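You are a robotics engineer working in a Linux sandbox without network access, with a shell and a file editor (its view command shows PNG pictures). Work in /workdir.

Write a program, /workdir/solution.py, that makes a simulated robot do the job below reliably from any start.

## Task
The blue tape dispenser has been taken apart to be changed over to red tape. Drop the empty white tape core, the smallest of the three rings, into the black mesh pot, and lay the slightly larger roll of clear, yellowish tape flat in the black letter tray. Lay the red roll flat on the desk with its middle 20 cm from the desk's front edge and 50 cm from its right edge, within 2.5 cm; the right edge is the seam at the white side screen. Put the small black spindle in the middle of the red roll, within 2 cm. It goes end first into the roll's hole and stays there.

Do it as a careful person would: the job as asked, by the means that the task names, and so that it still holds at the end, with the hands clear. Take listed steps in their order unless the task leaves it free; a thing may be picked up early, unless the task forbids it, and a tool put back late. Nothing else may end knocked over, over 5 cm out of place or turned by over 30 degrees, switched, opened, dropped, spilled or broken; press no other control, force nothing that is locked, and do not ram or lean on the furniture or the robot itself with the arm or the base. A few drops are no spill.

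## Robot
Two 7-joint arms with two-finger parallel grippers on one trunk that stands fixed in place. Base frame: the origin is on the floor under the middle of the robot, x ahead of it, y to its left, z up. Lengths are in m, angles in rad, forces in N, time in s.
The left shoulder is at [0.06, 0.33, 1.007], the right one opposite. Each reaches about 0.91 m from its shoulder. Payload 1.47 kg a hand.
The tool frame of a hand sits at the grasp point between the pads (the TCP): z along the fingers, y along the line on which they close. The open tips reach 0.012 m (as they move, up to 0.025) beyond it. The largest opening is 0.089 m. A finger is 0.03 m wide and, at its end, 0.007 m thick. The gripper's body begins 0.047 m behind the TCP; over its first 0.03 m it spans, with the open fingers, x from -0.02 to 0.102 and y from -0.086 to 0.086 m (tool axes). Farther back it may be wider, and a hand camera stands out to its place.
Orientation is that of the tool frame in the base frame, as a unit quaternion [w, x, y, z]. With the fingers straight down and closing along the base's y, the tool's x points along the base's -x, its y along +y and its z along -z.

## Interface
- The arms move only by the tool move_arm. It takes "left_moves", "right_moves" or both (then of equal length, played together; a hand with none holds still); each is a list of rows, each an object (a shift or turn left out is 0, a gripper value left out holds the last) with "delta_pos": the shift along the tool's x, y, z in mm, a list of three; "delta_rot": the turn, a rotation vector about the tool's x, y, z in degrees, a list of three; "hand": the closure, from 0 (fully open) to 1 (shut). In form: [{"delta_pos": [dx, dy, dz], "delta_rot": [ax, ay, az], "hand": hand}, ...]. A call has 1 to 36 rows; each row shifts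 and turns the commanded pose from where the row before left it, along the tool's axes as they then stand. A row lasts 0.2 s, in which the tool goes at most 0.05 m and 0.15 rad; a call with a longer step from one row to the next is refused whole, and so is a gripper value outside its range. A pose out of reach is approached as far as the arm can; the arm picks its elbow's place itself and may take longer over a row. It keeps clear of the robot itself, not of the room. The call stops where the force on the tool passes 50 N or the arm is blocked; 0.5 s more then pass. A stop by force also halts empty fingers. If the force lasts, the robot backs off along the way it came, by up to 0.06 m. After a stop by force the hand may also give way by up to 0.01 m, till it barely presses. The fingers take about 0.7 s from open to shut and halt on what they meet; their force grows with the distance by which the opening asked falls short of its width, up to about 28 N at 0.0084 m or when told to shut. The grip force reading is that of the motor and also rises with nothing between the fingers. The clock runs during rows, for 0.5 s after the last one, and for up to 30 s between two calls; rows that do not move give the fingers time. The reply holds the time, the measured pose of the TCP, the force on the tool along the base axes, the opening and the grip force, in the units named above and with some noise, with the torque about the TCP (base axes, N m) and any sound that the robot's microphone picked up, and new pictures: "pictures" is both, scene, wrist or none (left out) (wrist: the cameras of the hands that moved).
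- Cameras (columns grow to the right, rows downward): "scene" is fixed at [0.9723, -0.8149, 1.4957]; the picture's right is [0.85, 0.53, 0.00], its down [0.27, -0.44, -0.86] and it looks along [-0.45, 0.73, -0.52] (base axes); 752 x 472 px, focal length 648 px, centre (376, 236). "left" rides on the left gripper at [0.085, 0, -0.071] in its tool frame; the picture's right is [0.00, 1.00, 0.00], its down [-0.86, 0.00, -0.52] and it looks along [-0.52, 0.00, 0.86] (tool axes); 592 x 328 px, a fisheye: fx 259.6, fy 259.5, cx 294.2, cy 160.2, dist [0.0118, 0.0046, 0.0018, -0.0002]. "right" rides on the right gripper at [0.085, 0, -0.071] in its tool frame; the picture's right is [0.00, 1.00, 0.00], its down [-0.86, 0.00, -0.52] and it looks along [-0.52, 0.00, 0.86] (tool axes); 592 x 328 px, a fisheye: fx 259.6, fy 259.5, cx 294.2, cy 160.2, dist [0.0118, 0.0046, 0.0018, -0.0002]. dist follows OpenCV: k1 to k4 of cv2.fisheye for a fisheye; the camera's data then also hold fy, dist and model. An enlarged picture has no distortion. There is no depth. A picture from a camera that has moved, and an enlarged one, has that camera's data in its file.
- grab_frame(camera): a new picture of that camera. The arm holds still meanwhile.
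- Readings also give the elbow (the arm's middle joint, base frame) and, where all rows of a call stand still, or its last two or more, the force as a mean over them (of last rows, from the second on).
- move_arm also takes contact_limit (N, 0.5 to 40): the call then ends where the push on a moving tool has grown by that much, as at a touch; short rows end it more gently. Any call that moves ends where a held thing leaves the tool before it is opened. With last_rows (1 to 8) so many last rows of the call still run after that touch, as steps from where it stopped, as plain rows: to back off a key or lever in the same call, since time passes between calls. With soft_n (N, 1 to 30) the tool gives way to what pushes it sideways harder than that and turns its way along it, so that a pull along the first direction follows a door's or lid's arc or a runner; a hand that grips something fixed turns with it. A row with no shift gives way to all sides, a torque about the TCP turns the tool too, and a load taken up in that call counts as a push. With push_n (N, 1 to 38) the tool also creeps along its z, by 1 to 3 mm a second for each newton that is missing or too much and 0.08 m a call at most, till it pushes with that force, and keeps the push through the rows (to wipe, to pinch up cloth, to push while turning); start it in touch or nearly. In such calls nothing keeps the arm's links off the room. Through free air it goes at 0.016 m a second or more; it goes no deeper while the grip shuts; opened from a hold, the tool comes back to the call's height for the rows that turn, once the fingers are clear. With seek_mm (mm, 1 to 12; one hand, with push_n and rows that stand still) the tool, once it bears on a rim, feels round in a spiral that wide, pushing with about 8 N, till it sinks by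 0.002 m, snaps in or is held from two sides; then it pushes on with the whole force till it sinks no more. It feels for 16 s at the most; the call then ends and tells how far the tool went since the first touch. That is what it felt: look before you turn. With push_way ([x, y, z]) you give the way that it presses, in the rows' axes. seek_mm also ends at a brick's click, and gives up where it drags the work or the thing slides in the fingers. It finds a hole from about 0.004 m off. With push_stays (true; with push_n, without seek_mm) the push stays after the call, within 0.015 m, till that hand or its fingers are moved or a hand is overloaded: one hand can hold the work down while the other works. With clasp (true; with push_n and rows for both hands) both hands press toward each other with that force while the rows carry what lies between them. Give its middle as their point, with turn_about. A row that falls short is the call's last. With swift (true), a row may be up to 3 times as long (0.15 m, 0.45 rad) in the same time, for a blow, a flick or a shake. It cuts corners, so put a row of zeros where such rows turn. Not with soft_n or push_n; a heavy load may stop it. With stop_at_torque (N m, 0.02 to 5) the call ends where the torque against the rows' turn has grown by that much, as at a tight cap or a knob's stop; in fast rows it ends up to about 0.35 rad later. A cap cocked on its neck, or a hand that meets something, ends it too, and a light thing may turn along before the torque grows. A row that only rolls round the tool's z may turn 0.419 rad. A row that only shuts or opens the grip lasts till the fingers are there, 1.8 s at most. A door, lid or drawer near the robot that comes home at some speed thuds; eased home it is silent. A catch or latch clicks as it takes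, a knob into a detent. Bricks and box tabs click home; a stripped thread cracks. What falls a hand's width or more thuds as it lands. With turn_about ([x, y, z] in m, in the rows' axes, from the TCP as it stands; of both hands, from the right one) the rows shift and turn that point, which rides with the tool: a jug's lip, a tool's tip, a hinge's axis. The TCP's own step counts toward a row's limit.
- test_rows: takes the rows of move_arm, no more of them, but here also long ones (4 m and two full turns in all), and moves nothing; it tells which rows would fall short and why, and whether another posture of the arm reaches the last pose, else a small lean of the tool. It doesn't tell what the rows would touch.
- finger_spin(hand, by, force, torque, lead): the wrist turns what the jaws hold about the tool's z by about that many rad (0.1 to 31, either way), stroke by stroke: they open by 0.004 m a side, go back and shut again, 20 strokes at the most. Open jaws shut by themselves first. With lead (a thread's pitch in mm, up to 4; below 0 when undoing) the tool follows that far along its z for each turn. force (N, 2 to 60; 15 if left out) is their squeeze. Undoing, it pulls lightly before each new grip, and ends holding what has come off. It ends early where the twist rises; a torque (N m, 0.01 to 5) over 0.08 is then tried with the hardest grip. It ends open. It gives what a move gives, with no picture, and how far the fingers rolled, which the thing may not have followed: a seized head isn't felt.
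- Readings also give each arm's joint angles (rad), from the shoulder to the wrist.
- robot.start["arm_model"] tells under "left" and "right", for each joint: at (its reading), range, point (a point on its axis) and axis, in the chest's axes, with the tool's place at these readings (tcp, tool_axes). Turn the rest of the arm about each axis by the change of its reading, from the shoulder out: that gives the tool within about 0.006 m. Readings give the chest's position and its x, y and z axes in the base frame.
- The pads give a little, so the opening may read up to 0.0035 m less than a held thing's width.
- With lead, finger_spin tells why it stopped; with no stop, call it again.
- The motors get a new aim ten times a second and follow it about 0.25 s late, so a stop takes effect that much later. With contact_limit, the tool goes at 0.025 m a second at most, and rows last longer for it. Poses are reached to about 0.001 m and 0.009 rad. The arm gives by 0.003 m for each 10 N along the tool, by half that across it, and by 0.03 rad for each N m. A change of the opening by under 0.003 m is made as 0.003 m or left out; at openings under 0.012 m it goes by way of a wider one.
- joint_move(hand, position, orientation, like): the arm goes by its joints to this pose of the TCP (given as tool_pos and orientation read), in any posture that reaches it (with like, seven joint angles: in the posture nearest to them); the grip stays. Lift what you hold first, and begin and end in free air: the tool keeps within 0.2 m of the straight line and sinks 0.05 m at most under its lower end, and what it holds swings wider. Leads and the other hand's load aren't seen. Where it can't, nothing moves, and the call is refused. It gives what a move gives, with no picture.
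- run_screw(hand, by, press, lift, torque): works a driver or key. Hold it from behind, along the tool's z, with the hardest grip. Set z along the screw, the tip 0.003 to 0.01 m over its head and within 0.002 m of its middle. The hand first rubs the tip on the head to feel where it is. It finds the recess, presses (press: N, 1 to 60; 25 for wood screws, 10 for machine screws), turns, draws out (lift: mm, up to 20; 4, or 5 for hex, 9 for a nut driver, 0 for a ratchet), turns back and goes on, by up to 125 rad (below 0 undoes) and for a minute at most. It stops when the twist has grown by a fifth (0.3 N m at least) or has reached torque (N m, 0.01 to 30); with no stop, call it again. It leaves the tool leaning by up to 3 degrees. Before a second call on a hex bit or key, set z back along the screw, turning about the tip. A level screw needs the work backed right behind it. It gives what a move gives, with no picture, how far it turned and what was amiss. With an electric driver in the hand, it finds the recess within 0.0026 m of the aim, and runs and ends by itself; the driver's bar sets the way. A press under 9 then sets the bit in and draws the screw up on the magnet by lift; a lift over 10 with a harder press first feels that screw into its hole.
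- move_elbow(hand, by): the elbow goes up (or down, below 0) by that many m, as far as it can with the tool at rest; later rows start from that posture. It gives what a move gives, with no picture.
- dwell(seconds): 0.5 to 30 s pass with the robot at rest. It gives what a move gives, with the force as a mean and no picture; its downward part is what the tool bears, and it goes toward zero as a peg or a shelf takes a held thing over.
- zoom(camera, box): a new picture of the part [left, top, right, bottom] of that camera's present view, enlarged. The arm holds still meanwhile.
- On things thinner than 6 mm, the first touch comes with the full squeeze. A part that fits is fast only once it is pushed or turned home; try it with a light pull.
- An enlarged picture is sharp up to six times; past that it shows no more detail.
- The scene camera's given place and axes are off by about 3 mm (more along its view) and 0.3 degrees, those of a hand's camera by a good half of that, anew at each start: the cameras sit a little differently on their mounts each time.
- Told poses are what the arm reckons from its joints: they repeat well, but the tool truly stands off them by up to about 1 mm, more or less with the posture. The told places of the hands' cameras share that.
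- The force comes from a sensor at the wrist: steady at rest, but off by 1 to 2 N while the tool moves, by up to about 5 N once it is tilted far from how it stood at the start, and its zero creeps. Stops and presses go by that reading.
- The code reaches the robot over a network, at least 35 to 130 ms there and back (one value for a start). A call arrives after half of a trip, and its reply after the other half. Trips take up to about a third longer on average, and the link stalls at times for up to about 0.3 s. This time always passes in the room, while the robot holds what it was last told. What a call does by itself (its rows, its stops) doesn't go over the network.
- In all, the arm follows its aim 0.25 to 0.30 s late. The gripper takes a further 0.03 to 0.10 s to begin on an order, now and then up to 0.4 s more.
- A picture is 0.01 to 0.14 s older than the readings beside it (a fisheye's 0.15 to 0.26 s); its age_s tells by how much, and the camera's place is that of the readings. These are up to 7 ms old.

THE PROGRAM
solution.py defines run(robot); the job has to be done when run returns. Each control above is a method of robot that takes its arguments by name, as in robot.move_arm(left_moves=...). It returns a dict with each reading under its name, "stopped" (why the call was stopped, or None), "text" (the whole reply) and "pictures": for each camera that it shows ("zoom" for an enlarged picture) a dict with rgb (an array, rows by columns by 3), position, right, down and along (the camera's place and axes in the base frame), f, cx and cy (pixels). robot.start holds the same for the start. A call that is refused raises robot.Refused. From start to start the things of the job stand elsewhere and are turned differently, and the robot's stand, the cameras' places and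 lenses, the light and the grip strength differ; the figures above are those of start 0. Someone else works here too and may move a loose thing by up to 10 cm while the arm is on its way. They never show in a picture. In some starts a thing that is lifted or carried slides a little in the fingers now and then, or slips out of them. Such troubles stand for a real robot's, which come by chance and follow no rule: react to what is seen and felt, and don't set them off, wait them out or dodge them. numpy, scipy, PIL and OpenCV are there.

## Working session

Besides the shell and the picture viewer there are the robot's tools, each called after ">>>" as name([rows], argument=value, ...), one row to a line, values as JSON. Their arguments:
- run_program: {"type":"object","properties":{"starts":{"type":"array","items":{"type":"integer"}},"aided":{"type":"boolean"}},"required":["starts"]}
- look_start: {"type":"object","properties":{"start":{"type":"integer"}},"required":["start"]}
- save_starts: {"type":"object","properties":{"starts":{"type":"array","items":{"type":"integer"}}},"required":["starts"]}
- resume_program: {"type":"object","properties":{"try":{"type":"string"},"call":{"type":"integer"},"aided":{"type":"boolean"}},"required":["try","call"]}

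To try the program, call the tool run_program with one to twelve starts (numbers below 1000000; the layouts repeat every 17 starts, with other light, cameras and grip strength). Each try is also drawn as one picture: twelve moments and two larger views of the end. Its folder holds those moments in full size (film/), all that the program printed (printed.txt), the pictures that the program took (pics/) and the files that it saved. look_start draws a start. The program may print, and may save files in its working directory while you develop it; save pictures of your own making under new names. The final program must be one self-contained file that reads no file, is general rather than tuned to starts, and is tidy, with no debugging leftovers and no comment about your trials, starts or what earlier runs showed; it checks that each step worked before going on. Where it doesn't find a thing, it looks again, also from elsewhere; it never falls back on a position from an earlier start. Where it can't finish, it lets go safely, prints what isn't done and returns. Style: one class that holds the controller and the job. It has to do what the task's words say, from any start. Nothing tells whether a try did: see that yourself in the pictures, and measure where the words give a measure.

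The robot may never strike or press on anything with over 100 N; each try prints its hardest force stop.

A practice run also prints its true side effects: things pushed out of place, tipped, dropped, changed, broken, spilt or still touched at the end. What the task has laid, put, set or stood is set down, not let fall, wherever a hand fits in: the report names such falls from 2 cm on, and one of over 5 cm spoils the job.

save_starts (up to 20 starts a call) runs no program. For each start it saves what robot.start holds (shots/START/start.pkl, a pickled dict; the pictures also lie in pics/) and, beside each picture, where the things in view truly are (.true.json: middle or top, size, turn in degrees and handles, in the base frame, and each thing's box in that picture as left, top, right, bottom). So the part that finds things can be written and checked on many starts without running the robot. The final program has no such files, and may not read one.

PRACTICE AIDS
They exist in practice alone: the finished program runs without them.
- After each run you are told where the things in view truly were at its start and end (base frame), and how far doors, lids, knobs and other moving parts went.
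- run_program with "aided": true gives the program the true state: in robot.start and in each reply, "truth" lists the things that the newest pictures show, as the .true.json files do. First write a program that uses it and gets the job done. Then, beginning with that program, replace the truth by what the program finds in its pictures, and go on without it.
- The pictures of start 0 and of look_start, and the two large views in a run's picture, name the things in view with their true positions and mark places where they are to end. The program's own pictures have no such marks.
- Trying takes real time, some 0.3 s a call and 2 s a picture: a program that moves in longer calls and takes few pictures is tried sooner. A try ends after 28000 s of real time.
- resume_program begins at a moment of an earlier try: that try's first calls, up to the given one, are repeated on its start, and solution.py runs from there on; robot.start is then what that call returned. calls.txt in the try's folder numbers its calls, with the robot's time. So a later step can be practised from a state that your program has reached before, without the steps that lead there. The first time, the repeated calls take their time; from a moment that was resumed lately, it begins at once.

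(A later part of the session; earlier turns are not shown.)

>>> run_program(starts=[5003,5020,5037,5054,5071,5088,4999,5013,5007,5001])

```text
start 5003: the program ran to its end; ended at 250 s after 143 calls; force stops 0; side effects: none; picture: runs/017_start5003/film.png
truly, at the start (base frame, m): empty tape core middle [0.51, 0.15, 0.756], turned 137.0 degrees; pen pot middle [0.491, 0.25, 0.799], turned 126.0 degrees; clear tape roll middle [0.801, -0.072, 0.756], turned -90.0 degrees; letter tray middle [0.548, -0.308, 0.782], turned 155.0 degrees; red marking tape middle [0.475, -0.014, 0.756], turned 111.0 degrees; middle desk top [0.69, 0.08, 0.75], turned -90.0 degrees; tape spindle middle [0.616, -0.064, 0.765], turned 35.0 degrees
truly, at the end (base frame, m): empty tape core middle [0.491, 0.253, 0.76], turned 168.0 degrees; pen pot middle [0.491, 0.25, 0.799], turned 126.0 degrees; clear tape roll middle [0.544, -0.306, 0.76], turned -114.0 degrees; letter tray middle [0.548, -0.308, 0.782], turned 155.0 degrees; red marking tape middle [0.601, 0.04, 0.756], turned 115.0 degrees; middle desk top [0.69, 0.08, 0.75], turned -90.0 degrees; tape spindle middle [0.601, 0.04, 0.765], turned 33.0 degrees; stapler arm middle [0.531, -0.651, 0.791], turned to -0.0 degrees (shut 0.0, open 9.0); eraser middle [0.54, 0.48, 0.756], turned -90.0 degrees; stapler middle [0.53, -0.65, 0.766], turned -20.0 degrees
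truly, parts that move: stapler arm turns from 0 (shut) to 9 (open) degrees: -0 at the start, -0 to -0 on the way, -0 at the end; front right aerial turns from 0 (shut) to -75 (open) degrees: -16.2 at the start, -16.2 to -16.2 on the way, -16.2 at the end; pairing button slides from 0 (shut) to 2 (open) mm: -0 at the start, -0 to -0 on the way, -0 at the end; wi-fi button slides from 0 (shut) to 2 (open) mm: -0 at the start, -0 to -0 on the way, -0 at the end; router power button slides from 0 (shut) to 2 (open) mm: -0 at the start, -0 to -0 on the way, -0 at the end; right aerial turns from 0 (shut) to -75 (open) degrees: -5.1 at the start, -5.1 to -5.1 on the way, -5.1 at the end; cable flap turns from 0 (shut) to 100 (open) degrees: 27 at the start, 27 to 27 on the way, 27 at the end; tape end slides from 0 (shut) to 90 (open) mm: 0 at the start, 0 to 0 on the way, 0 at the end
All four steps are done.

start 5020: the program ran to its end; ended at 248 s after 142 calls; force stops 0; side effects: none; picture: runs/017_start5020/film.png
truly, at the start (base frame, m): empty tape core middle [0.51, 0.15, 0.756], turned 137.0 degrees; pen pot middle [0.491, 0.25, 0.799], turned 126.0 degrees; clear tape roll middle [0.801, -0.072, 0.756], turned -90.0 degrees; letter tray middle [0.548, -0.308, 0.782], turned 155.0 degrees; red marking tape middle [0.475, -0.014, 0.756], turned 111.0 degrees; middle desk top [0.69, 0.08, 0.75], turned -90.0 degrees; tape spindle middle [0.616, -0.064, 0.765], turned 35.0 degrees
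truly, at the end (base frame, m): empty tape core middle [0.491, 0.252, 0.76], turned 168.0 degrees; pen pot middle [0.491, 0.25, 0.799], turned 126.0 degrees; clear tape roll middle [0.549, -0.308, 0.76], turned -106.0 degrees; letter tray middle [0.548, -0.308, 0.782], turned 155.0 degrees; red marking tape middle [0.6, 0.039, 0.756], turned 113.0 degrees; middle desk top [0.69, 0.08, 0.75], turned -90.0 degrees; tape spindle middle [0.6, 0.039, 0.765], turned 34.0 degrees; stapler arm middle [0.531, -0.651, 0.791], turned to -0.0 degrees (shut 0.0, open 9.0); eraser middle [0.54, 0.48, 0.756], turned -90.0 degrees; stapler middle [0.53, -0.65, 0.766], turned -20.0 degrees
truly, parts that move: stapler arm turns from 0 (shut) to 9 (open) degrees: -0 at the start, -0 to -0 on the way, -0 at the end; front right aerial turns from 0 (shut) to -75 (open) degrees: -16.2 at the start, -16.2 to -16.2 on the way, -16.2 at the end; pairing button slides from 0 (shut) to 2 (open) mm: -0 at the start, -0 to -0 on the way, -0 at the end; wi-fi button slides from 0 (shut) to 2 (open) mm: -0 at the start, -0 to -0 on the way, -0 at the end; router power button slides from 0 (shut) to 2 (open) mm: -0 at the start, -0 to -0 on the way, -0 at the end; right aerial turns from 0 (shut) to -75 (open) degrees: -5.1 at the start, -5.1 to -5.1 on the way, -5.1 at the end; cable flap turns from 0 (shut) to 100 (open) degrees: 27 at the start, 27 to 27 on the way, 27 at the end; tape end slides from 0 (shut) to 90 (open) mm: 0 at the start, 0 to 0 on the way, 0 at the end
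All four steps are done.

start 5037: the program ran to its end; ended at 254 s after 144 calls; force stops 0; side effects: none; picture: runs/017_start5037/film.png
truly, at the start (base frame, m): empty tape core middle [0.51, 0.15, 0.756], turned 137.0 degrees; pen pot middle [0.491, 0.25, 0.799], turned 126.0 degrees; clear tape roll middle [0.801, -0.072, 0.756], turned -90.0 degrees; letter tray middle [0.548, -0.308, 0.782], turned 155.0 degrees; red marking tape middle [0.475, -0.014, 0.756], turned 111.0 degrees; middle desk top [0.69, 0.08, 0.75], turned -90.0 degrees; tape spindle middle [0.616, -0.064, 0.765], turned 35.0 degrees
truly, at the end (base frame, m): empty tape core middle [0.49, 0.252, 0.76], turned 168.0 degrees; pen pot middle [0.491, 0.25, 0.799], turned 126.0 degrees; clear tape roll middle [0.548, -0.307, 0.76], turned -106.0 degrees; letter tray middle [0.548, -0.308, 0.782], turned 155.0 degrees; red marking tape middle [0.6, 0.041, 0.756], turned 113.0 degrees; middle desk top [0.69, 0.08, 0.75], turned -90.0 degrees; tape spindle middle [0.6, 0.041, 0.765], turned 25.0 degrees; stapler arm middle [0.531, -0.651, 0.791], turned to -0.0 degrees (shut 0.0, open 9.0); eraser middle [0.54, 0.48, 0.756], turned -90.0 degrees; stapler middle [0.53, -0.65, 0.766], turned -20.0 degrees
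truly, parts that move: stapler arm turns from 0 (shut) to 9 (open) degrees: -0 at the start, -0 to -0 on the way, -0 at the end; front right aerial turns from 0 (shut) to -75 (open) degrees: -16.2 at the start, -16.2 to -16.2 on the way, -16.2 at the end; pairing button slides from 0 (shut) to 2 (open) mm: -0 at the start, -0 to -0 on the way, -0 at the end; wi-fi button slides from 0 (shut) to 2 (open) mm: -0 at the start, -0 to -0 on the way, -0 at the end; router power button slides from 0 (shut) to 2 (open) mm: -0 at the start, -0 to -0 on the way, -0 at the end; right aerial turns from 0 (shut) to -75 (open) degrees: -5.1 at the start, -5.1 to -5.1 on the way, -5.1 at the end; cable flap turns from 0 (shut) to 100 (open) degrees: 27 at the start, 27 to 27 on the way, 27 at the end; tape end slides from 0 (shut) to 90 (open) mm: 0 at the start, 0 to 0 on the way, 0 at the end
All four steps are done.

start 5054: the program ran to its end; ended at 252 s after 144 calls; force stops 0; side effects: none; picture: runs/017_start5054/film.png
truly, at the start (base frame, m): empty tape core middle [0.51, 0.15, 0.756], turned 137.0 degrees; pen pot middle [0.491, 0.25, 0.799], turned 126.0 degrees; clear tape roll middle [0.801, -0.072, 0.756], turned -90.0 degrees; letter tray middle [0.548, -0.308, 0.782], turned 155.0 degrees; red marking tape middle [0.475, -0.014, 0.756], turned 111.0 degrees; middle desk top [0.69, 0.08, 0.75], turned -90.0 degrees; tape spindle middle [0.616, -0.064, 0.765], turned 35.0 degrees
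truly, at the end (base frame, m): empty tape core middle [0.49, 0.25, 0.76], turned 167.0 degrees; pen pot middle [0.491, 0.25, 0.799], turned 126.0 degrees; clear tape roll middle [0.549, -0.306, 0.76], turned -106.0 degrees; letter tray middle [0.548, -0.308, 0.782], turned 155.0 degrees; red marking tape middle [0.6, 0.039, 0.756], turned 114.0 degrees; middle desk top [0.69, 0.08, 0.75], turned -90.0 degrees; tape spindle middle [0.6, 0.039, 0.765], turned 34.0 degrees; stapler arm middle [0.531, -0.651, 0.791], turned to -0.0 degrees (shut 0.0, open 9.0); eraser middle [0.54, 0.48, 0.756], turned -90.0 degrees; stapler middle [0.53, -0.65, 0.766], turned -20.0 degrees
truly, parts that move: stapler arm turns from 0 (shut) to 9 (open) degrees: -0 at the start, -0 to -0 on the way, -0 at the end; front right aerial turns from 0 (shut) to -75 (open) degrees: -16.2 at the start, -16.2 to -16.2 on the way, -16.2 at the end; pairing button slides from 0 (shut) to 2 (open) mm: -0 at the start, -0 to -0 on the way, -0 at the end; wi-fi button slides from 0 (shut) to 2 (open) mm: -0 at the start, -0 to -0 on the way, -0 at the end; router power button slides from 0 (shut) to 2 (open) mm: -0 at the start, -0 to -0 on the way, -0 at the end; right aerial turns from 0 (shut) to -75 (open) degrees: -5.1 at the start, -5.1 to -5.1 on the way, -5.1 at the end; tape end slides from 0 (shut) to 90 (open) mm: 0 at the start, 0 to 0 on the way, 0 at the end; cable flap turns from 0 (shut) to 100 (open) degrees: 27 at the start, 27 to 27 on the way, 27 at the end
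All four steps are done.

start 5071: the program ran to its end; ended at 252 s after 144 calls; force stops 0; side effects: none; picture: runs/017_start5071/film.png
truly, at the start (base frame, m): empty tape core middle [0.51, 0.15, 0.756], turned 137.0 degrees; pen pot middle [0.491, 0.25, 0.799], turned 126.0 degrees; clear tape roll middle [0.801, -0.072, 0.756], turned -90.0 degrees; letter tray middle [0.548, -0.308, 0.782], turned 155.0 degrees; red marking tape middle [0.475, -0.014, 0.756], turned 111.0 degrees; middle desk top [0.69, 0.08, 0.75], turned -90.0 degrees; tape spindle middle [0.616, -0.064, 0.765], turned 35.0 degrees; eraser middle [0.54, 0.48, 0.756], turned -90.0 degrees
truly, at the end (base frame, m): empty tape core middle [0.491, 0.249, 0.76], turned 168.0 degrees; pen pot middle [0.491, 0.25, 0.799], turned 126.0 degrees; clear tape roll middle [0.549, -0.306, 0.76], turned -107.0 degrees; letter tray middle [0.548, -0.308, 0.782], turned 155.0 degrees; red marking tape middle [0.6, 0.04, 0.756], turned 113.0 degrees; middle desk top [0.69, 0.08, 0.75], turned -90.0 degrees; tape spindle middle [0.6, 0.04, 0.765], turned 34.0 degrees; stapler arm middle [0.531, -0.65, 0.791], turned to -0.0 degrees (shut 0.0, open 9.0); eraser middle [0.54, 0.48, 0.756], turned -90.0 degrees; stapler middle [0.53, -0.65, 0.766], turned -20.0 degrees
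truly, parts that move: stapler arm turns from 0 (shut) to 9 (open) degrees: -0 at the start, -0 to -0 on the way, -0 at the end; front right aerial turns from 0 (shut) to -75 (open) degrees: -16.2 at the start, -16.2 to -16.2 on the way, -16.2 at the end; pairing button slides from 0 (shut) to 2 (open) mm: -0 at the start, -0 to -0 on the way, -0 at the end; wi-fi button slides from 0 (shut) to 2 (open) mm: -0 at the start, -0 to -0 on the way, -0 at the end; router power button slides from 0 (shut) to 2 (open) mm: -0 at the start, -0 to -0 on the way, -0 at the end; right aerial turns from 0 (shut) to -75 (open) degrees: -5.1 at the start, -5.1 to -5.1 on the way, -5.1 at the end; tape end slides from 0 (shut) to 90 (open) mm: 0 at the start, 0 to 0 on the way, 0 at the end; cable flap turns from 0 (shut) to 100 (open) degrees: 27 at the start, 27 to 27 on the way, 27 at the end
All four steps are done.

start 5088: the program ran to its end; ended at 253 s after 145 calls; force stops 0; side effects: none; picture: runs/017_start5088/film.png
truly, at the start (base frame, m): empty tape core middle [0.51, 0.15, 0.756], turned 137.0 degrees; pen pot middle [0.491, 0.25, 0.799], turned 126.0 degrees; clear tape roll middle [0.801, -0.072, 0.756], turned -90.0 degrees; letter tray middle [0.548, -0.308, 0.782], turned 155.0 degrees; red marking tape middle [0.475, -0.014, 0.756], turned 111.0 degrees; middle desk top [0.69, 0.08, 0.75], turned -90.0 degrees; tape spindle middle [0.616, -0.064, 0.765], turned 35.0 degrees
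truly, at the end (base frame, m): empty tape core middle [0.491, 0.251, 0.76], turned 160.0 degrees; pen pot middle [0.491, 0.25, 0.799], turned 126.0 degrees; clear tape roll middle [0.548, -0.307, 0.76], turned -106.0 degrees; letter tray middle [0.548, -0.308, 0.782], turned 155.0 degrees; red marking tape middle [0.601, 0.039, 0.756], turned 113.0 degrees; middle desk top [0.69, 0.08, 0.75], turned -90.0 degrees; tape spindle middle [0.601, 0.039, 0.765], turned 34.0 degrees; stapler arm middle [0.531, -0.651, 0.791], turned to -0.0 degrees (shut 0.0, open 9.0); eraser middle [0.54, 0.48, 0.756], turned -90.0 degrees; stapler middle [0.53, -0.65, 0.766], turned -20.0 degrees
truly, parts that move: stapler arm turns from 0 (shut) to 9 (open) degrees: -0 at the start, -0 to -0 on the way, -0 at the end; front right aerial turns from 0 (shut) to -75 (open) degrees: -16.2 at the start, -16.2 to -16.2 on the way, -16.2 at the end; pairing button slides from 0 (shut) to 2 (open) mm: -0 at the start, -0 to -0 on the way, -0 at the end; wi-fi button slides from 0 (shut) to 2 (open) mm: -0 at the start, -0 to -0 on the way, -0 at the end; router power button slides from 0 (shut) to 2 (open) mm: -0 at the start, -0 to -0 on the way, -0 at the end; right aerial turns from 0 (shut) to -75 (open) degrees: -5.1 at the start, -5.1 to -5.1 on the way, -5.1 at the end; tape end slides from 0 (shut) to 90 (open) mm: 0 at the start, 0 to 0 on the way, 0 at the end; cable flap turns from 0 (shut) to 100 (open) degrees: 27 at the start, 27 to 27 on the way, 27 at the end
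All four steps are done.

start 4999: the program ran to its end; ended at 242 s after 140 calls; force stops 0; side effects: none; picture: runs/017_start4999/film.png
truly, at the start (base frame, m): empty tape core middle [0.637, -0.012, 0.756], turned -167.0 degrees; pen pot middle [0.477, 0.254, 0.799], turned 171.0 degrees; clear tape roll middle [0.801, -0.122, 0.756], turned -90.0 degrees; letter tray middle [0.539, -0.343, 0.782], turned 20.0 degrees; red marking tape middle [0.727, 0.137, 0.756], turned -128.0 degrees; middle desk top [0.69, 0.03, 0.75], turned -90.0 degrees; tape spindle middle [0.523, 0.178, 0.765], turned 48.0 degrees
truly, at the end (base frame, m): empty tape core middle [0.481, 0.271, 0.76], turned 119.0 degrees; pen pot middle [0.477, 0.254, 0.799], turned 171.0 degrees; clear tape roll middle [0.539, -0.341, 0.76], turned -104.0 degrees; letter tray middle [0.539, -0.343, 0.782], turned 20.0 degrees; red marking tape middle [0.602, -0.01, 0.756], turned -139.0 degrees; middle desk top [0.69, 0.03, 0.75], turned -90.0 degrees; tape spindle middle [0.602, -0.01, 0.765], turned 85.0 degrees; stapler arm middle [0.531, -0.701, 0.791], turned to -0.0 degrees (shut 0.0, open 9.0); eraser middle [0.54, 0.43, 0.756], turned -90.0 degrees; stapler middle [0.53, -0.7, 0.766], turned -20.0 degrees
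truly, parts that move: stapler arm turns from 0 (shut) to 9 (open) degrees: -0 at the start, -0 to -0 on the way, -0 at the end; front right aerial turns from 0 (shut) to -75 (open) degrees: -16.2 at the start, -16.2 to -16.2 on the way, -16.2 at the end; wi-fi button slides from 0 (shut) to 2 (open) mm: -0 at the start, -0 to -0 on the way, -0 at the end; pairing button slides from 0 (shut) to 2 (open) mm: -0 at the start, -0 to -0 on the way, -0 at the end; router power button slides from 0 (shut) to 2 (open) mm: -0 at the start, -0 to -0 on the way, -0 at the end; right aerial turns from 0 (shut) to -75 (open) degrees: -5.1 at the start, -5.1 to -5.1 on the way, -5.1 at the end; cable flap turns from 0 (shut) to 100 (open) degrees: 27 at the start, 27 to 27 on the way, 27 at the end; tape end slides from 0 (shut) to 90 (open) mm: 0 at the start, 0 to 0 on the way, 0 at the end
All four steps are done.

start 5013: the program ran to its end; ended at 246 s after 143 calls; force stops 0; side effects: none; picture: runs/017_start5013/film.png
truly, at the start (base frame, m): empty tape core middle [0.475, 0.007, 0.756], turned -82.0 degrees; pen pot middle [0.551, 0.272, 0.799], turned 170.0 degrees; clear tape roll middle [0.801, -0.072, 0.756], turned -90.0 degrees; letter tray middle [0.64, -0.25, 0.782], turned -90.0 degrees; red marking tape middle [0.437, 0.295, 0.756], turned 49.0 degrees; middle desk top [0.69, 0.08, 0.75], turned -90.0 degrees; tape spindle middle [0.43, 0.128, 0.765], turned 122.0 degrees
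truly, at the end (base frame, m): empty tape core middle [0.548, 0.274, 0.76], turned -54.0 degrees; pen pot middle [0.551, 0.272, 0.799], turned 170.0 degrees; clear tape roll middle [0.642, -0.251, 0.76], turned -73.0 degrees; letter tray middle [0.64, -0.25, 0.782], turned -90.0 degrees; red marking tape middle [0.6, 0.041, 0.756], turned -15.0 degrees; middle desk top [0.69, 0.08, 0.75], turned -90.0 degrees; tape spindle middle [0.6, 0.041, 0.765], turned 145.0 degrees; stapler arm middle [0.531, -0.651, 0.791], turned to -0.0 degrees (shut 0.0, open 9.0); eraser middle [0.54, 0.48, 0.756], turned -90.0 degrees; stapler middle [0.53, -0.65, 0.766], turned -20.0 degrees
truly, parts that move: stapler arm turns from 0 (shut) to 9 (open) degrees: -0 at the start, -0 to -0 on the way, -0 at the end; front right aerial turns from 0 (shut) to -75 (open) degrees: -16.2 at the start, -16.2 to -16.2 on the way, -16.2 at the end; pairing button slides from 0 (shut) to 2 (open) mm: -0 at the start, -0 to -0 on the way, -0 at the end; wi-fi button slides from 0 (shut) to 2 (open) mm: -0 at the start, -0 to -0 on the way, -0 at the end; router power button slides from 0 (shut) to 2 (open) mm: -0 at the start, -0 to -0 on the way, -0 at the end; right aerial turns from 0 (shut) to -75 (open) degrees: -5.1 at the start, -5.1 to -5.1 on the way, -5.1 at the end; cable flap turns from 0 (shut) to 100 (open) degrees: 27 at the start, 27 to 27 on the way, 27 at the end; tape end slides from 0 (shut) to 90 (open) mm: 0 at the start, 0 to 0 on the way, -0 at the end
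All four steps are done.

start 5007: the program ran to its end; ended at 268 s after 148 calls; force stops 0; side effects: none; picture: runs/017_start5007/film.png
truly, at the start (base frame, m): empty tape core middle [0.376, -0.219, 0.756], turned 1.0 degrees; pen pot middle [0.595, 0.237, 0.799], turned -35.0 degrees; clear tape roll middle [0.751, -0.122, 0.756], turned -90.0 degrees; letter tray middle [0.546, -0.333, 0.782], turned 0.0 degrees; red marking tape middle [0.552, 0.134, 0.756], turned -90.0 degrees; middle desk top [0.64, 0.03, 0.75], turned -90.0 degrees; tape spindle middle [0.595, 0.041, 0.765], turned 158.0 degrees
truly, at the end (base frame, m): empty tape core middle [0.594, 0.238, 0.76], turned 177.0 degrees; pen pot middle [0.595, 0.237, 0.799], turned -35.0 degrees; clear tape roll middle [0.544, -0.331, 0.76], turned -100.0 degrees; letter tray middle [0.546, -0.333, 0.782], turned 0.0 degrees; red marking tape middle [0.551, -0.01, 0.756], turned -18.0 degrees; middle desk top [0.64, 0.03, 0.75], turned -90.0 degrees; tape spindle middle [0.551, -0.01, 0.765], turned 146.0 degrees; eraser middle [0.49, 0.43, 0.756], turned -90.0 degrees; stapler arm middle [0.481, -0.701, 0.791], turned to -0.0 degrees (shut 0.0, open 9.0); stapler middle [0.48, -0.7, 0.766], turned -20.0 degrees
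truly, parts that move: stapler arm turns from 0 (shut) to 9 (open) degrees: -0 at the start, -0 to -0 on the way, -0 at the end; front right aerial turns from 0 (shut) to -75 (open) degrees: -16.2 at the start, -16.2 to -16.2 on the way, -16.2 at the end; wi-fi button slides from 0 (shut) to 2 (open) mm: -0 at the start, -0 to -0 on the way, -0 at the end; pairing button slides from 0 (shut) to 2 (open) mm: -0 at the start, -0 to -0 on the way, -0 at the end; router power button slides from 0 (shut) to 2 (open) mm: -0 at the start, -0 to -0 on the way, -0 at the end; right aerial turns from 0 (shut) to -75 (open) degrees: -5.1 at the start, -5.1 to -5.1 on the way, -5.1 at the end; left aerial turns from 0 (shut) to -75 (open) degrees: -11.8 at the start, -11.8 to -11.8 on the way, -11.8 at the end; front left aerial turns from 0 (shut) to 75 (open) degrees: 63.7 at the start, 63.7 to 63.7 on the way, 63.7 at the end
All four steps are done.

start 5001: the program ran to its end; ended at 258 s after 143 calls; force stops 0; side effects: none; picture: runs/017_start5001/film.png
truly, at the start (base frame, m): empty tape core middle [0.728, 0.085, 0.756], turned -21.0 degrees; pen pot middle [0.686, 0.48, 0.799], turned -129.0 degrees; clear tape roll middle [0.801, -0.022, 0.756], turned -90.0 degrees; letter tray middle [0.537, -0.161, 0.782], turned -16.0 degrees; red marking tape middle [0.682, 0.384, 0.756], turned -2.0 degrees; middle desk top [0.69, 0.13, 0.75], turned -90.0 degrees; tape spindle middle [0.497, 0.125, 0.765], turned 119.0 degrees
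truly, at the end (base frame, m): empty tape core middle [0.685, 0.48, 0.76], turned -14.0 degrees; pen pot middle [0.686, 0.48, 0.799], turned -129.0 degrees; clear tape roll middle [0.538, -0.159, 0.76], turned -113.0 degrees; letter tray middle [0.537, -0.161, 0.782], turned -16.0 degrees; red marking tape middle [0.602, 0.09, 0.756], turned -111.0 degrees; middle desk top [0.69, 0.13, 0.75], turned -90.0 degrees; tape spindle middle [0.601, 0.09, 0.765], turned 101.0 degrees; stapler arm middle [0.531, -0.601, 0.791], turned to -0.0 degrees (shut 0.0, open 9.0); eraser middle [0.54, 0.53, 0.756], turned -90.0 degrees; stapler middle [0.53, -0.6, 0.766], turned -20.0 degrees
truly, parts that move: stapler arm turns from 0 (shut) to 9 (open) degrees: -0 at the start, -0 to -0 on the way, -0 at the end; front right aerial turns from 0 (shut) to -75 (open) degrees: -16.2 at the start, -16.2 to -16.2 on the way, -16.2 at the end; pairing button slides from 0 (shut) to 2 (open) mm: -0 at the start, -0 to -0 on the way, -0 at the end; wi-fi button slides from 0 (shut) to 2 (open) mm: -0 at the start, -0 to -0 on the way, -0 at the end; right aerial turns from 0 (shut) to -75 (open) degrees: -5.1 at the start, -5.1 to -5.1 on the way, -5.1 at the end; router power button slides from 0 (shut) to 2 (open) mm: -0 at the start, -0 to -0 on the way, -0 at the end; tape end slides from 0 (shut) to 90 (open) mm: 0 at the start, 0 to 0 on the way, 0 at the end; cable flap turns from 0 (shut) to 100 (open) degrees: 27 at the start, 27 to 27 on the way, 27 at the end
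All four steps are done.
```

```bash
cd /workdir; cat dev/build.sh; dev/build.sh; wc -l solution.py; awk 'length>120' solution.py | wc -l; grep -n -i -E "debug|truth|trial|start [0-9]|open\(|pickle|imwrite|TODO" solution.py; python3 -m pyflakes solution.py 2>&1 | head; ls runs | tail -3
```

```text
#!/bin/bash
# build.sh [extra files...]: concatenates the parts into solution.py
cd /workdir/dev; cat p1_head.py <(echo) p2_see.py p3_act.py "$@" > ../solution.py; python3 -m py_compile ../solution.py && wc -l ../solution.py; rm -rf ../__pycache__
1237 ../solution.py
1237 solution.py
0
python3.13: No module named pyflakes
017_start5054
017_start5071
017_start5088
```

```bash
cd /workdir; sed -n 1,420p solution.py
```

```text
"""Sorts the parts of a tape dispenser on a desk with a two-armed robot.

The hand cameras survey the desk from above. The open steps are then done in their order, each
checked by eye and by touch. Any trouble leads to a new survey, and so does the last step.

A pose is [x, y, z, heading, lean, roll] of the TCP. The heading is the way that the hand
camera's side faces, and a positive lean swings the fingers towards that side.
"""
import itertools

import cv2
import numpy as np
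from scipy import ndimage, optimize
from scipy.spatial.transform import Rotation

UP = np.array([0.0, 0.0, 1.0])
SIDE = {"left": 1, "right": -1}

# The robot.
SHOULDER = {hand: np.array([0.06, 0.33 * side, 1.007]) for hand, side in SIDE.items()}
UPPER_ARM, FOREARM, WRIST_OFFSET, HAND_LENGTH = 0.298, 0.351, 0.076, 0.247
SHORTEST_STRETCH, EASY_STRETCH, LONGEST_STRETCH = 0.22, 0.632, 0.644
LEAST_LEAN, MOST_LEAN, MOST_SPIN = -0.55, 1.0, 2.45
CAMERA = np.array([0.085, 0.0, -0.071])
FULL_GAP, PAD_HALF_WIDTH = 0.089, 0.016

# The furniture and the things.
CORE, CLEAR, RED, SPINDLE, POT = "core", "clear roll", "red roll", "spindle", "pot"
DESK, DESK_WIDTH, DESK_DEPTH = 0.75, 1.08, 0.53
SCREEN_START, SCREEN_HEIGHT, SCREEN_THICKNESS = 0.25, 0.185, 0.012
TRAY_HALF, TRAY_HEIGHT, TRAY_LIP, FLOOR_THICKNESS = np.array([0.1275, 0.1725]), 0.065, 0.012, 0.004
POT_RADIUS, POT_HEIGHT = 0.04, 0.098
RING_HEIGHT = 0.012
RING_WALLS = ((0.0128, 0.0136), (0.0161, 0.01735))
SPINDLE_HALF, BARREL_HALF = 0.015, 0.0105
BARREL_RADIUS, BARREL_END_RADIUS, BARREL_BORE = 0.01185, 0.01145, 0.01006
WIDTH = {CORE: 0.0345, CLEAR: 0.042, RED: 0.0465, SPINDLE: 0.0245}

# How the spindle can rest, as its tilt and the height of its middle.
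ON_PIN, ON_END, LEANING, LYING = (0.0, SPINDLE_HALF), (0.0, BARREL_HALF), (0.45, 0.0146), (np.pi / 2, BARREL_RADIUS)
STANCES = ON_PIN, ON_END, LEANING, LYING

# The red roll's place, from the desk's front edge and from its right edge.
GOAL_FROM_FRONT, GOAL_FROM_RIGHT = 0.20, 0.50

STEPS = {CORE: "drop the core into the pot", CLEAR: "lay the clear roll in the tray",
         RED: "lay the red roll in its place", SPINDLE: "put the spindle into the red roll"}
ROUNDS = 12

# Where the hand cameras look down from, and how that pattern shifts from one survey to the next.
STATIONS = {"left": ((0.48, 0.5), (0.76, 0.5), (0.76, 0.2), (0.48, 0.2)),
            "right": ((0.48, -0.4), (0.76, -0.4), (0.76, -0.1), (0.48, -0.1))}
STATION_SHIFTS = ((0.0, 0.0), (0.04, -0.07), (-0.05, 0.1), (0.08, 0.06), (-0.04, -0.12))
STATION_HEIGHT, TRAVEL_HEIGHT, HOVER, LOWEST_CARRY = 0.38, DESK + 0.27, 0.14, 0.035


class TapeChangeover:
    """The controller and the job. A step that fails raises RuntimeError and is tried again."""

    def __init__(self, robot):
        self.robot = robot
        self.state = dict(robot.start)
        self.mounts = {hand: self.camera_mount(hand) for hand in SIDE}
        self.shifts = {hand: np.zeros(3) for hand in SIDE}  # of the cameras on their mounts
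        self.carried = None  # hand, name, place in the hand, pose where it was taken
        self.lifted = set()  # taken and not set down since
        self.failed_grips = []
        self.front = None  # offset and angle of the desk's front edge
        self.seam = None  # the desk's right edge, along the front edge
        self.tray = None  # x, y, yaw
        self.pot = None  # x, y
        self.places = {}  # middles of the rings and the spindle
        self.spindle_axis = UP
        self.spokes = 0.0
        self.clutter = None

    # ---------------------------------------------------------------- geometry

    @staticmethod
    def wrap(angle):
        return (angle + np.pi) % (2 * np.pi) - np.pi

    @staticmethod
    def unit(vectors):
        return vectors / np.maximum(np.linalg.norm(vectors, axis=-1, keepdims=True), 1e-12)

    @staticmethod
    def level(angle):
        """Horizontal unit vectors."""
        return np.stack([np.cos(angle), np.sin(angle), np.zeros_like(angle)], -1)

    @staticmethod
    def apart(a, b):
        """Horizontal distance."""
        return float(np.hypot(a[0] - b[0], a[1] - b[1]))

    @staticmethod
    def grid(xs, ys, z):
        x, y = np.meshgrid(xs, ys, indexing="ij")
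        return np.stack([x, y, np.full_like(x, z)], -1)

    @staticmethod
    def axes(pose):
        """The tool's axes, as columns, at a pose."""
        return Rotation.from_euler("ZYX", [pose[3], -pose[4], np.pi + pose[5]]).as_matrix()

    @staticmethod
    def raised(pose, height):
        return pose + np.array([0, 0, height, 0, 0, 0])

    @staticmethod
    def bearing(hand, point):
        return np.arctan2(point[1] - SHOULDER[hand][1], point[0] - SHOULDER[hand][0])

    def frame(self, hand):
        """The measured place and axes of a tool."""
        w, x, y, z = self.state[hand + "_orientation"]
        return np.array(self.state[hand + "_tool_pos"]), Rotation.from_quat([x, y, z, w]).as_matrix()

    def pose(self, hand):
        """The measured pose, its heading unwound as the last joint stands."""
        place, axes = self.frame(hand)
        heading, pitch, roll = Rotation.from_matrix(axes).as_euler("ZYX")
        about = self.bearing(hand, place) + SIDE[hand] * self.state[hand + "_joint angles"][6]
        return np.array([*place, about + self.wrap(heading - about), -pitch, self.wrap(roll - np.pi)])

    def gap(self, hand):
        return self.state[hand + "_finger_gap"]

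    @staticmethod
    def fingertip(gap):
        """How far the tips reach beyond the TCP at an opening."""
        return np.sqrt(0.055 ** 2 - (gap / 2 - 0.009) ** 2) - 0.030

    def hand_parts(self, gap):
        """Points on the hand's parts in tool axes: those that its camera sees, and the others."""
        tip, half = self.fingertip(gap), gap / 2
        knee_y = np.interp(gap, [0, 0.025, 0.049, FULL_GAP], [0.055, 0.063, 0.074, 0.087])
        knee_z = np.interp(gap, [0, 0.025, 0.049, FULL_GAP], [-0.038, -0.042, -0.049, -0.066])
        finger = [(0.016, half, half + 0.007, tip - 0.039, tip),
                  (0.008, half, half + 0.014, tip - 0.040, tip - 0.008),
                  (0.014, half + 0.002, half + 0.018, -0.050, tip - 0.038),
                  (0.007, half + 0.015, (half + 0.018 + knee_y) / 2, -0.060, (tip + knee_z) / 2 - 0.012),
                  (0.007, 0.050, knee_y, knee_z - 0.020, knee_z + 0.012)]
        seen = [(-x, x, s * y0, s * y1, z0, z1) for s in (-1, 1) for x, y0, y1, z0, z1 in finger]
        seen.append((-0.024, 0.030, -0.052, 0.052, -0.090, -0.047))
        others = [(-0.040, 0.040, -0.052, 0.052, -0.150, -0.090), (-0.057, -0.030, -0.018, 0.018, -0.120, -0.080),
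                  (0.075, 0.110, -0.022, 0.022, -0.100, -0.066), (0.030, 0.080, -0.012, 0.012, -0.120, -0.090),
                  (-0.045, 0.045, -0.045, 0.045, -0.300, -0.150)]
        return [self.box_points(box, 0.008) for box in seen], [self.box_points(box, 0.016) for box in others]

    @staticmethod
    def box_points(box, spacing):
        """Points on a box's two x faces and its far z face."""
        ticks = [np.linspace(a, b, int(abs(b - a) / spacing) + 2) for a, b in zip(box[::2], box[1::2])]
        points = np.stack(np.meshgrid(*ticks, indexing="ij"), -1)
        keep = np.ones(points.shape[:3], bool)
        keep[1:-1, 1:-1, :-1] = False
        return points[keep]

    def from_front(self, points):
        """Distance behind the desk's front edge."""
        offset, angle = self.front
        return np.asarray(points)[..., :2] @ self.level(angle)[:2] - offset

    def desk_point(self, depth, across, z=DESK):
        """The point so far behind the front edge and so far to the left along it."""
        offset, angle = self.front
        depth, across = np.asarray(depth)[..., None], np.asarray(across)[..., None]
        return (offset + depth) * self.level(angle) + across * self.level(angle + np.pi / 2) + z * UP

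    @staticmethod
    def outside_box(points, box, half):
        """Signed horizontal distance from a rectangle that stands at (x, y, yaw)."""
        dx, dy = points[..., 0] - box[0], points[..., 1] - box[1]
        u = np.abs(dx * np.cos(box[2]) + dy * np.sin(box[2])) - half[0]
        v = np.abs(dy * np.cos(box[2]) - dx * np.sin(box[2])) - half[1]
        return np.hypot(np.maximum(u, 0), np.maximum(v, 0)) + np.minimum(np.maximum(u, v), 0)

    def goal(self):
        """Where the red roll's middle is to be."""
        return self.desk_point(GOAL_FROM_FRONT, self.seam + GOAL_FROM_RIGHT, DESK + RING_HEIGHT / 2)

    def in_tray(self, point):
        return self.outside_box(np.asarray(point), self.tray, TRAY_HALF) < 0

    def in_pot(self, point):
        return self.apart(point, self.pot) < POT_RADIUS

    def ground(self, point):
        """Height of what a thing at this place lies on."""
        return DESK + FLOOR_THICKNESS * (self.in_tray(point) or self.in_pot(point))

    # ---------------------------------------------------------------- cameras

    def call(self, control, **arguments):
        reply = getattr(self.robot, control)(**arguments)
        self.state.update(reply)
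        return reply

    def camera_mount(self, hand):
        """A hand camera's data in its tool's axes."""
        place, axes = self.frame(hand)
        mount = dict(self.robot.start["pictures"][hand])
        mount["position"] = axes.T @ (mount["position"] - place)
        mount.update({name: axes.T @ mount[name] for name in ("right", "down", "along")})
        return mount

    @staticmethod
    def project(camera, points):
        """The pixels at which points appear."""
        offset = np.asarray(points) - camera["position"]
        x, y, z = offset @ camera["right"], offset @ camera["down"], offset @ camera["along"]
        if camera.get("model") == "fisheye":
            radius = np.maximum(np.hypot(x, y), 1e-9)
            angle = np.arctan2(radius, z)
            scale = angle * np.polyval([*camera["dist"][::-1], 1.0], angle ** 2) / radius
        else:
            scale = 1 / np.maximum(z, 1e-3)
        return np.stack([camera["cx"] + camera["f"] * x * scale,
                         camera["cy"] + camera.get("fy", camera["f"]) * y * scale], -1)

    def sample(self, view, layer, points):
        """A picture layer's values where these points appear; NaN where they are not seen."""
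        pixels = np.clip(self.project(view, points), -10, 2000).astype(np.float32)
        shape = pixels.shape[:-1]
        values = cv2.remap(view[layer], pixels.reshape(-1, shape[-1], 2), None, cv2.INTER_LINEAR,
                           borderMode=cv2.BORDER_CONSTANT, borderValue=(np.nan,) * 3)
        return values.reshape(shape + view[layer].shape[2:])

    def develop(self, picture, hand):
        """Adds log brightness and log colour, both relative to the desk, with the hand blanked out."""
        place, axes = self.frame(hand)
        view = dict(picture, hand=(place, axes, self.gap(hand)))
        view["position"] = picture["position"] + axes @ self.shifts[hand]
        rgb = cv2.GaussianBlur(picture["rgb"].astype(np.float32) + 5, (0, 0), 0.6)
        hidden = np.zeros(rgb.shape[:2], np.uint8)
        for part in self.hand_parts(self.gap(hand))[0]:
            outline = cv2.convexHull(np.clip(self.project(view, place + part @ axes.T), -9000, 9000).astype(np.int32))
            cv2.fillConvexPoly(hidden, outline, 1)
            cv2.polylines(hidden, [outline], True, 1, int(view["f"] * 0.04))
        if view.get("model") == "fisheye":
            rows, columns = np.indices(hidden.shape)
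            hidden[np.hypot(columns - view["cx"], rows - view["cy"]) > 1.08 * view["f"]] = 1
        view["bare"] = np.log(rgb.mean(2))
        view["colour"] = np.where(hidden[..., None], np.nan, np.log(rgb))
        desk = self.sample(view, "colour", self.grid(np.arange(0.36, 1.0, 0.006), np.arange(-0.6, 0.7, 0.006), DESK))
        desk = desk[np.isfinite(desk[..., 0])]
        if len(desk) < 20:
            desk = np.log(rgb[::8, ::8]).reshape(-1, 3)
        brightness = desk.mean(1)
        white = np.median(desk[np.abs(brightness - np.percentile(brightness, 80, method="nearest")) < 0.1], 0)
        view["colour"] -= white
        view["grey"] = np.where(hidden, np.nan, view["bare"] - white.mean())
        return view

    def frame_view(self, hand):
        """The hand camera's whole picture."""
        return self.develop(self.call("grab_frame", camera=hand)["pictures"][hand], hand)

    def zoom_view(self, hand, point, span):
        """An enlarged picture, about span wide, round a point."""
        place, axes = self.frame(hand)
        camera = dict(self.mounts[hand], position=place + axes @ self.mounts[hand]["position"])
        camera.update({name: axes @ camera[name] for name in ("right", "down", "along")})
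        height, width = camera["rgb"].shape[:2]
        half = max(camera["f"] * np.arctan2(span / 2, np.linalg.norm(point - camera["position"])), width / 12)
        u, v = np.clip(self.project(camera, point), 20, [width - 20, height - 20])
        tall = min(half / 2, v, height - v)
        box = [max(u - half, 0), v - tall, min(u + half, width), v + tall]
        return self.develop(self.call("zoom", camera=hand, box=[int(b) for b in box])["pictures"]["zoom"], hand)


    # ---------------------------------------------------------------- fitting outlines

    def circle(self, centre, radius, axis=UP, count=72):
        """Points on a circle, its tangents there, and the ways outward."""
        first = self.unit(np.cross(axis, [0.6, 0.8, 0.0]) + 1e-9 * UP)
        second = np.cross(axis, first)
        angles = np.linspace(0, 2 * np.pi, count, endpoint=False)[:, None]
        outward = np.cos(angles) * first + np.sin(angles) * second
        return centre + radius * outward, np.cos(angles) * second - np.sin(angles) * first, outward

    def segment(self, start, end, outward, count):
        """Points on a straight edge, in the same form as a circle's."""
        points = np.linspace(start, end, count + 2)[1:-1]
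        return points, np.tile(self.unit(end - start), (count, 1)), np.tile(outward, (count, 1))

    def finger_edges(self, view, shift):
        """The outline of the fingers' ends, as seen by a camera that is shifted on its mount."""
        place, axes, gap = view["hand"]
        inner, outer, tip = gap / 2, gap / 2 + 0.0078, self.fingertip(gap) - 0.0007
        lines = np.array([((0.0145, inner + 0.0025, tip), (0.0145, outer - 0.001, tip), (1, 0, 1)),
                          ((0.012, inner, tip - 0.0005), (-0.012, inner, tip - 0.0005), (0, -1, 0)),
                          ((-0.014, inner, tip - 0.004), (-0.014, inner, tip - 0.030), (0, -1, 0)),
                          ((0.0145, outer, tip - 0.002), (0.0145, outer, tip - 0.016), (0, 1, 0))])
        origin = place - axes @ shift
        return [self.segment(origin + start, origin + end, outward, 10)
                for start, end, outward in np.vstack([lines, lines * [1, -1, 1]]) @ axes.T]

    def ring_edges(self, view, top, axis=UP):
        """The two white walls on a ring's upper face. An edge's third part points to its bright side."""
        edges = []
        for inner, outer in RING_WALLS:
            points, tangents, outward = self.circle(top, outer, axis)
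            edges += [self.circle(top, inner, axis), (points, tangents, -outward)]
        return edges

    def spindle_edges(self, view, centre, axis):
        """The spindle's outline, and the bore and the pin of the end that faces the camera."""
        sight = self.unit(view["position"] - centre)
        axis = axis if axis @ sight >= 0 else -axis
        across, aslant = self.unit(np.cross(axis, sight) + 1e-9), np.linalg.norm(np.cross(axis, sight))
        edges = []
        for end in (1, -1):
            points, tangents, outward = self.circle(centre + end * BARREL_HALF * axis, BARREL_END_RADIUS, axis)
            shown = end * np.sum(outward * (view["position"] - points), 1) < 0
            edges.append((points[shown], tangents[shown], (points - centre)[shown]))
            side = centre + end * BARREL_RADIUS * across
            edges.append(self.segment(side - 0.008 * axis, side + 0.008 * axis, end * across, 2 + int(20 * aslant)))
        if axis @ sight > 0.3:
            edges.append(self.circle(centre + BARREL_HALF * axis, BARREL_BORE, axis))
        return edges

    def resting(self, stance, x, y, towards):
        """Middle and axis of the spindle that rests at a place with its axis tilted towards a heading."""
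        tilt, height = stance
        return np.array([x, y, self.ground((x, y)) + height]), np.cos(tilt) * UP + np.sin(tilt) * self.level(towards)

    def pot_edges(self, view, centre):
        """Both sides of the pot's rim and the outline of its bottom."""
        top = np.array([*centre, DESK + POT_HEIGHT - 0.001])
        points, tangents, outward = self.circle(top, POT_RADIUS - 0.004)
        return [self.circle(top, POT_RADIUS), (points, tangents, -outward),
                self.circle(np.array([*centre, DESK + FLOOR_THICKNESS]), POT_RADIUS - 0.001)]

    def tray_edges(self, view, tray):
        """The tray's outline: of each wall the foot if it faces the camera, else the top. The last wall is low."""
        edges = []
        for wall in range(4):
            outward, along = self.level(tray[2] + wall * np.pi / 2), self.level(tray[2] + (wall + 1) * np.pi / 2)
            middle = np.array([*tray[:2], DESK]) + (TRAY_HALF[wall % 2] - 0.003) * outward
            facing = (view["position"] - middle) @ outward > 0
            middle[2] += 0.003 if facing else TRAY_HEIGHT if wall < 3 else TRAY_LIP
            half = TRAY_HALF[1 - wall % 2] * along
            edges.append(self.segment(middle - half, middle + half, outward + (-UP if facing else UP) * 0.5, 24))
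        return edges

    def contrast(self, view, edges, step, layer="grey"):
        """How much brighter the picture is a step to the bright side of each edge point than to the other."""
        points, tangents, bright = (np.concatenate(part) for part in zip(*edges))
        across = self.unit(np.cross(tangents, view["position"] - points))
        across *= step * np.sign(np.sum(across * bright, 1, keepdims=True))
        values = self.sample(view, layer, np.stack([points + across, points - across]))
        return values[0] - values[1]

    def match(self, views, outline, values, step, strong, layer="grey"):
        """How well an outline is borne out by the pictures, from -1 to 1."""
        contrast = np.concatenate([self.contrast(view, outline(view, values), step, layer) for view in views])
        seen = np.isfinite(contrast)
        return float(np.tanh(contrast[seen] / strong).sum() / max(seen.sum(), 0.7 * len(contrast) / len(views)))

    def fit(self, views, outline, values, scales, steps, strong, layer="grey"):
        """Shifts an outline's values to the best match, with ever finer steps; gives them and the match."""
        values, score = np.array(values, float), 0.0
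        for step in steps:
            simplex = values + np.vstack([np.zeros(len(values)), np.diag(scales) * step])
            result = optimize.minimize(lambda v: -self.match(views, outline, v, step, strong, layer), values,
                                       method="Nelder-Mead", options={"initial_simplex": simplex, "xatol": step / 8,
                                                                      "fatol": 1e-3, "maxfev": 60 * len(values)})
            values, score = result.x, -result.fun
        return values, score

    def calibrate(self, hand, views, also):
        """Finds how far a hand's camera sits off its told place, by its fingers, and corrects its views."""
        steps = (0.004, 0.002, 0.001, 0.0005)
        shift, score = max((self.fit(views, self.finger_edges, np.zeros(3), (1, 1, 1), steps[first:], 1.0, "bare")
                            for first in range(3)), key=lambda fit: fit[1])
        if score > 0.25 and np.linalg.norm(self.shifts[hand] + shift) < 0.016:
            self.shifts[hand] += shift
            for view in views + also:
                view["position"] = view["position"] + view["hand"][1] @ shift

    # ---------------------------------------------------------------- finding things

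    @staticmethod
    def band(inner, outer, spacing):
        """A kernel that averages over a ring."""
        ticks = np.arange(-int(0.032 / spacing) if outer < 0.032 else -int(outer / spacing) - 1, 1) * spacing
        ticks = np.concatenate([ticks, -ticks[-2::-1]])
        radius = np.hypot(*np.meshgrid(ticks, ticks))
        kernel = np.clip(np.minimum(radius - inner, outer - radius) / spacing + 0.5, 0, 1)
        return (kernel / kernel.sum()).astype(np.float32)

    @staticmethod
    def peaks(scores, points, least, size):
        """The points of a map's local maxima, best first."""
        found = np.argwhere((scores > least) & (scores == ndimage.maximum_filter(scores, size)))
        return [points[tuple(index)] for index in sorted(found, key=lambda index: -scores[tuple(index)])]

    def plan_grid(self, centre, half, spacing, z):
        ticks = np.arange(-half, half, spacing)
        return self.grid(centre[0] + ticks, centre[1] + ticks, z)

    def darkness(self, views, points):
        """From 0 (as light as the desk) to 1, weighted towards the lightest view; NaN where none sees it."""
        stack = np.array([np.clip((-self.sample(view, "grey", points) - 0.2) / 0.3, 0, 1) for view in views])
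        mean = np.nansum(stack, 0) / np.maximum(np.isfinite(stack).sum(0), 1)
        return 0.7 * mean + 0.3 * np.fmin.reduce(stack)

    def find_front(self, views):
        """The desk's front edge: the long line where the dark floor gives way to the light top."""
        xs, ys = np.arange(0.2, 0.62, 0.002), np.arange(-0.6, 0.7, 0.01)
        rise = np.zeros((len(xs), len(ys)))
        for view in views:
            grey = self.sample(view, "grey", self.grid(xs, ys, DESK))
            rise[2:-2] += np.nan_to_num(np.clip(grey[4:] - grey[:-4], -0.1, 0.3) * (grey[4:] > -0.35))
        lines = []
        for angle in np.radians(np.arange(-12, 12.1, 0.25)):
            rows = (xs[:, None] - np.tan(angle) * ys - xs[0]) / 0.002
```

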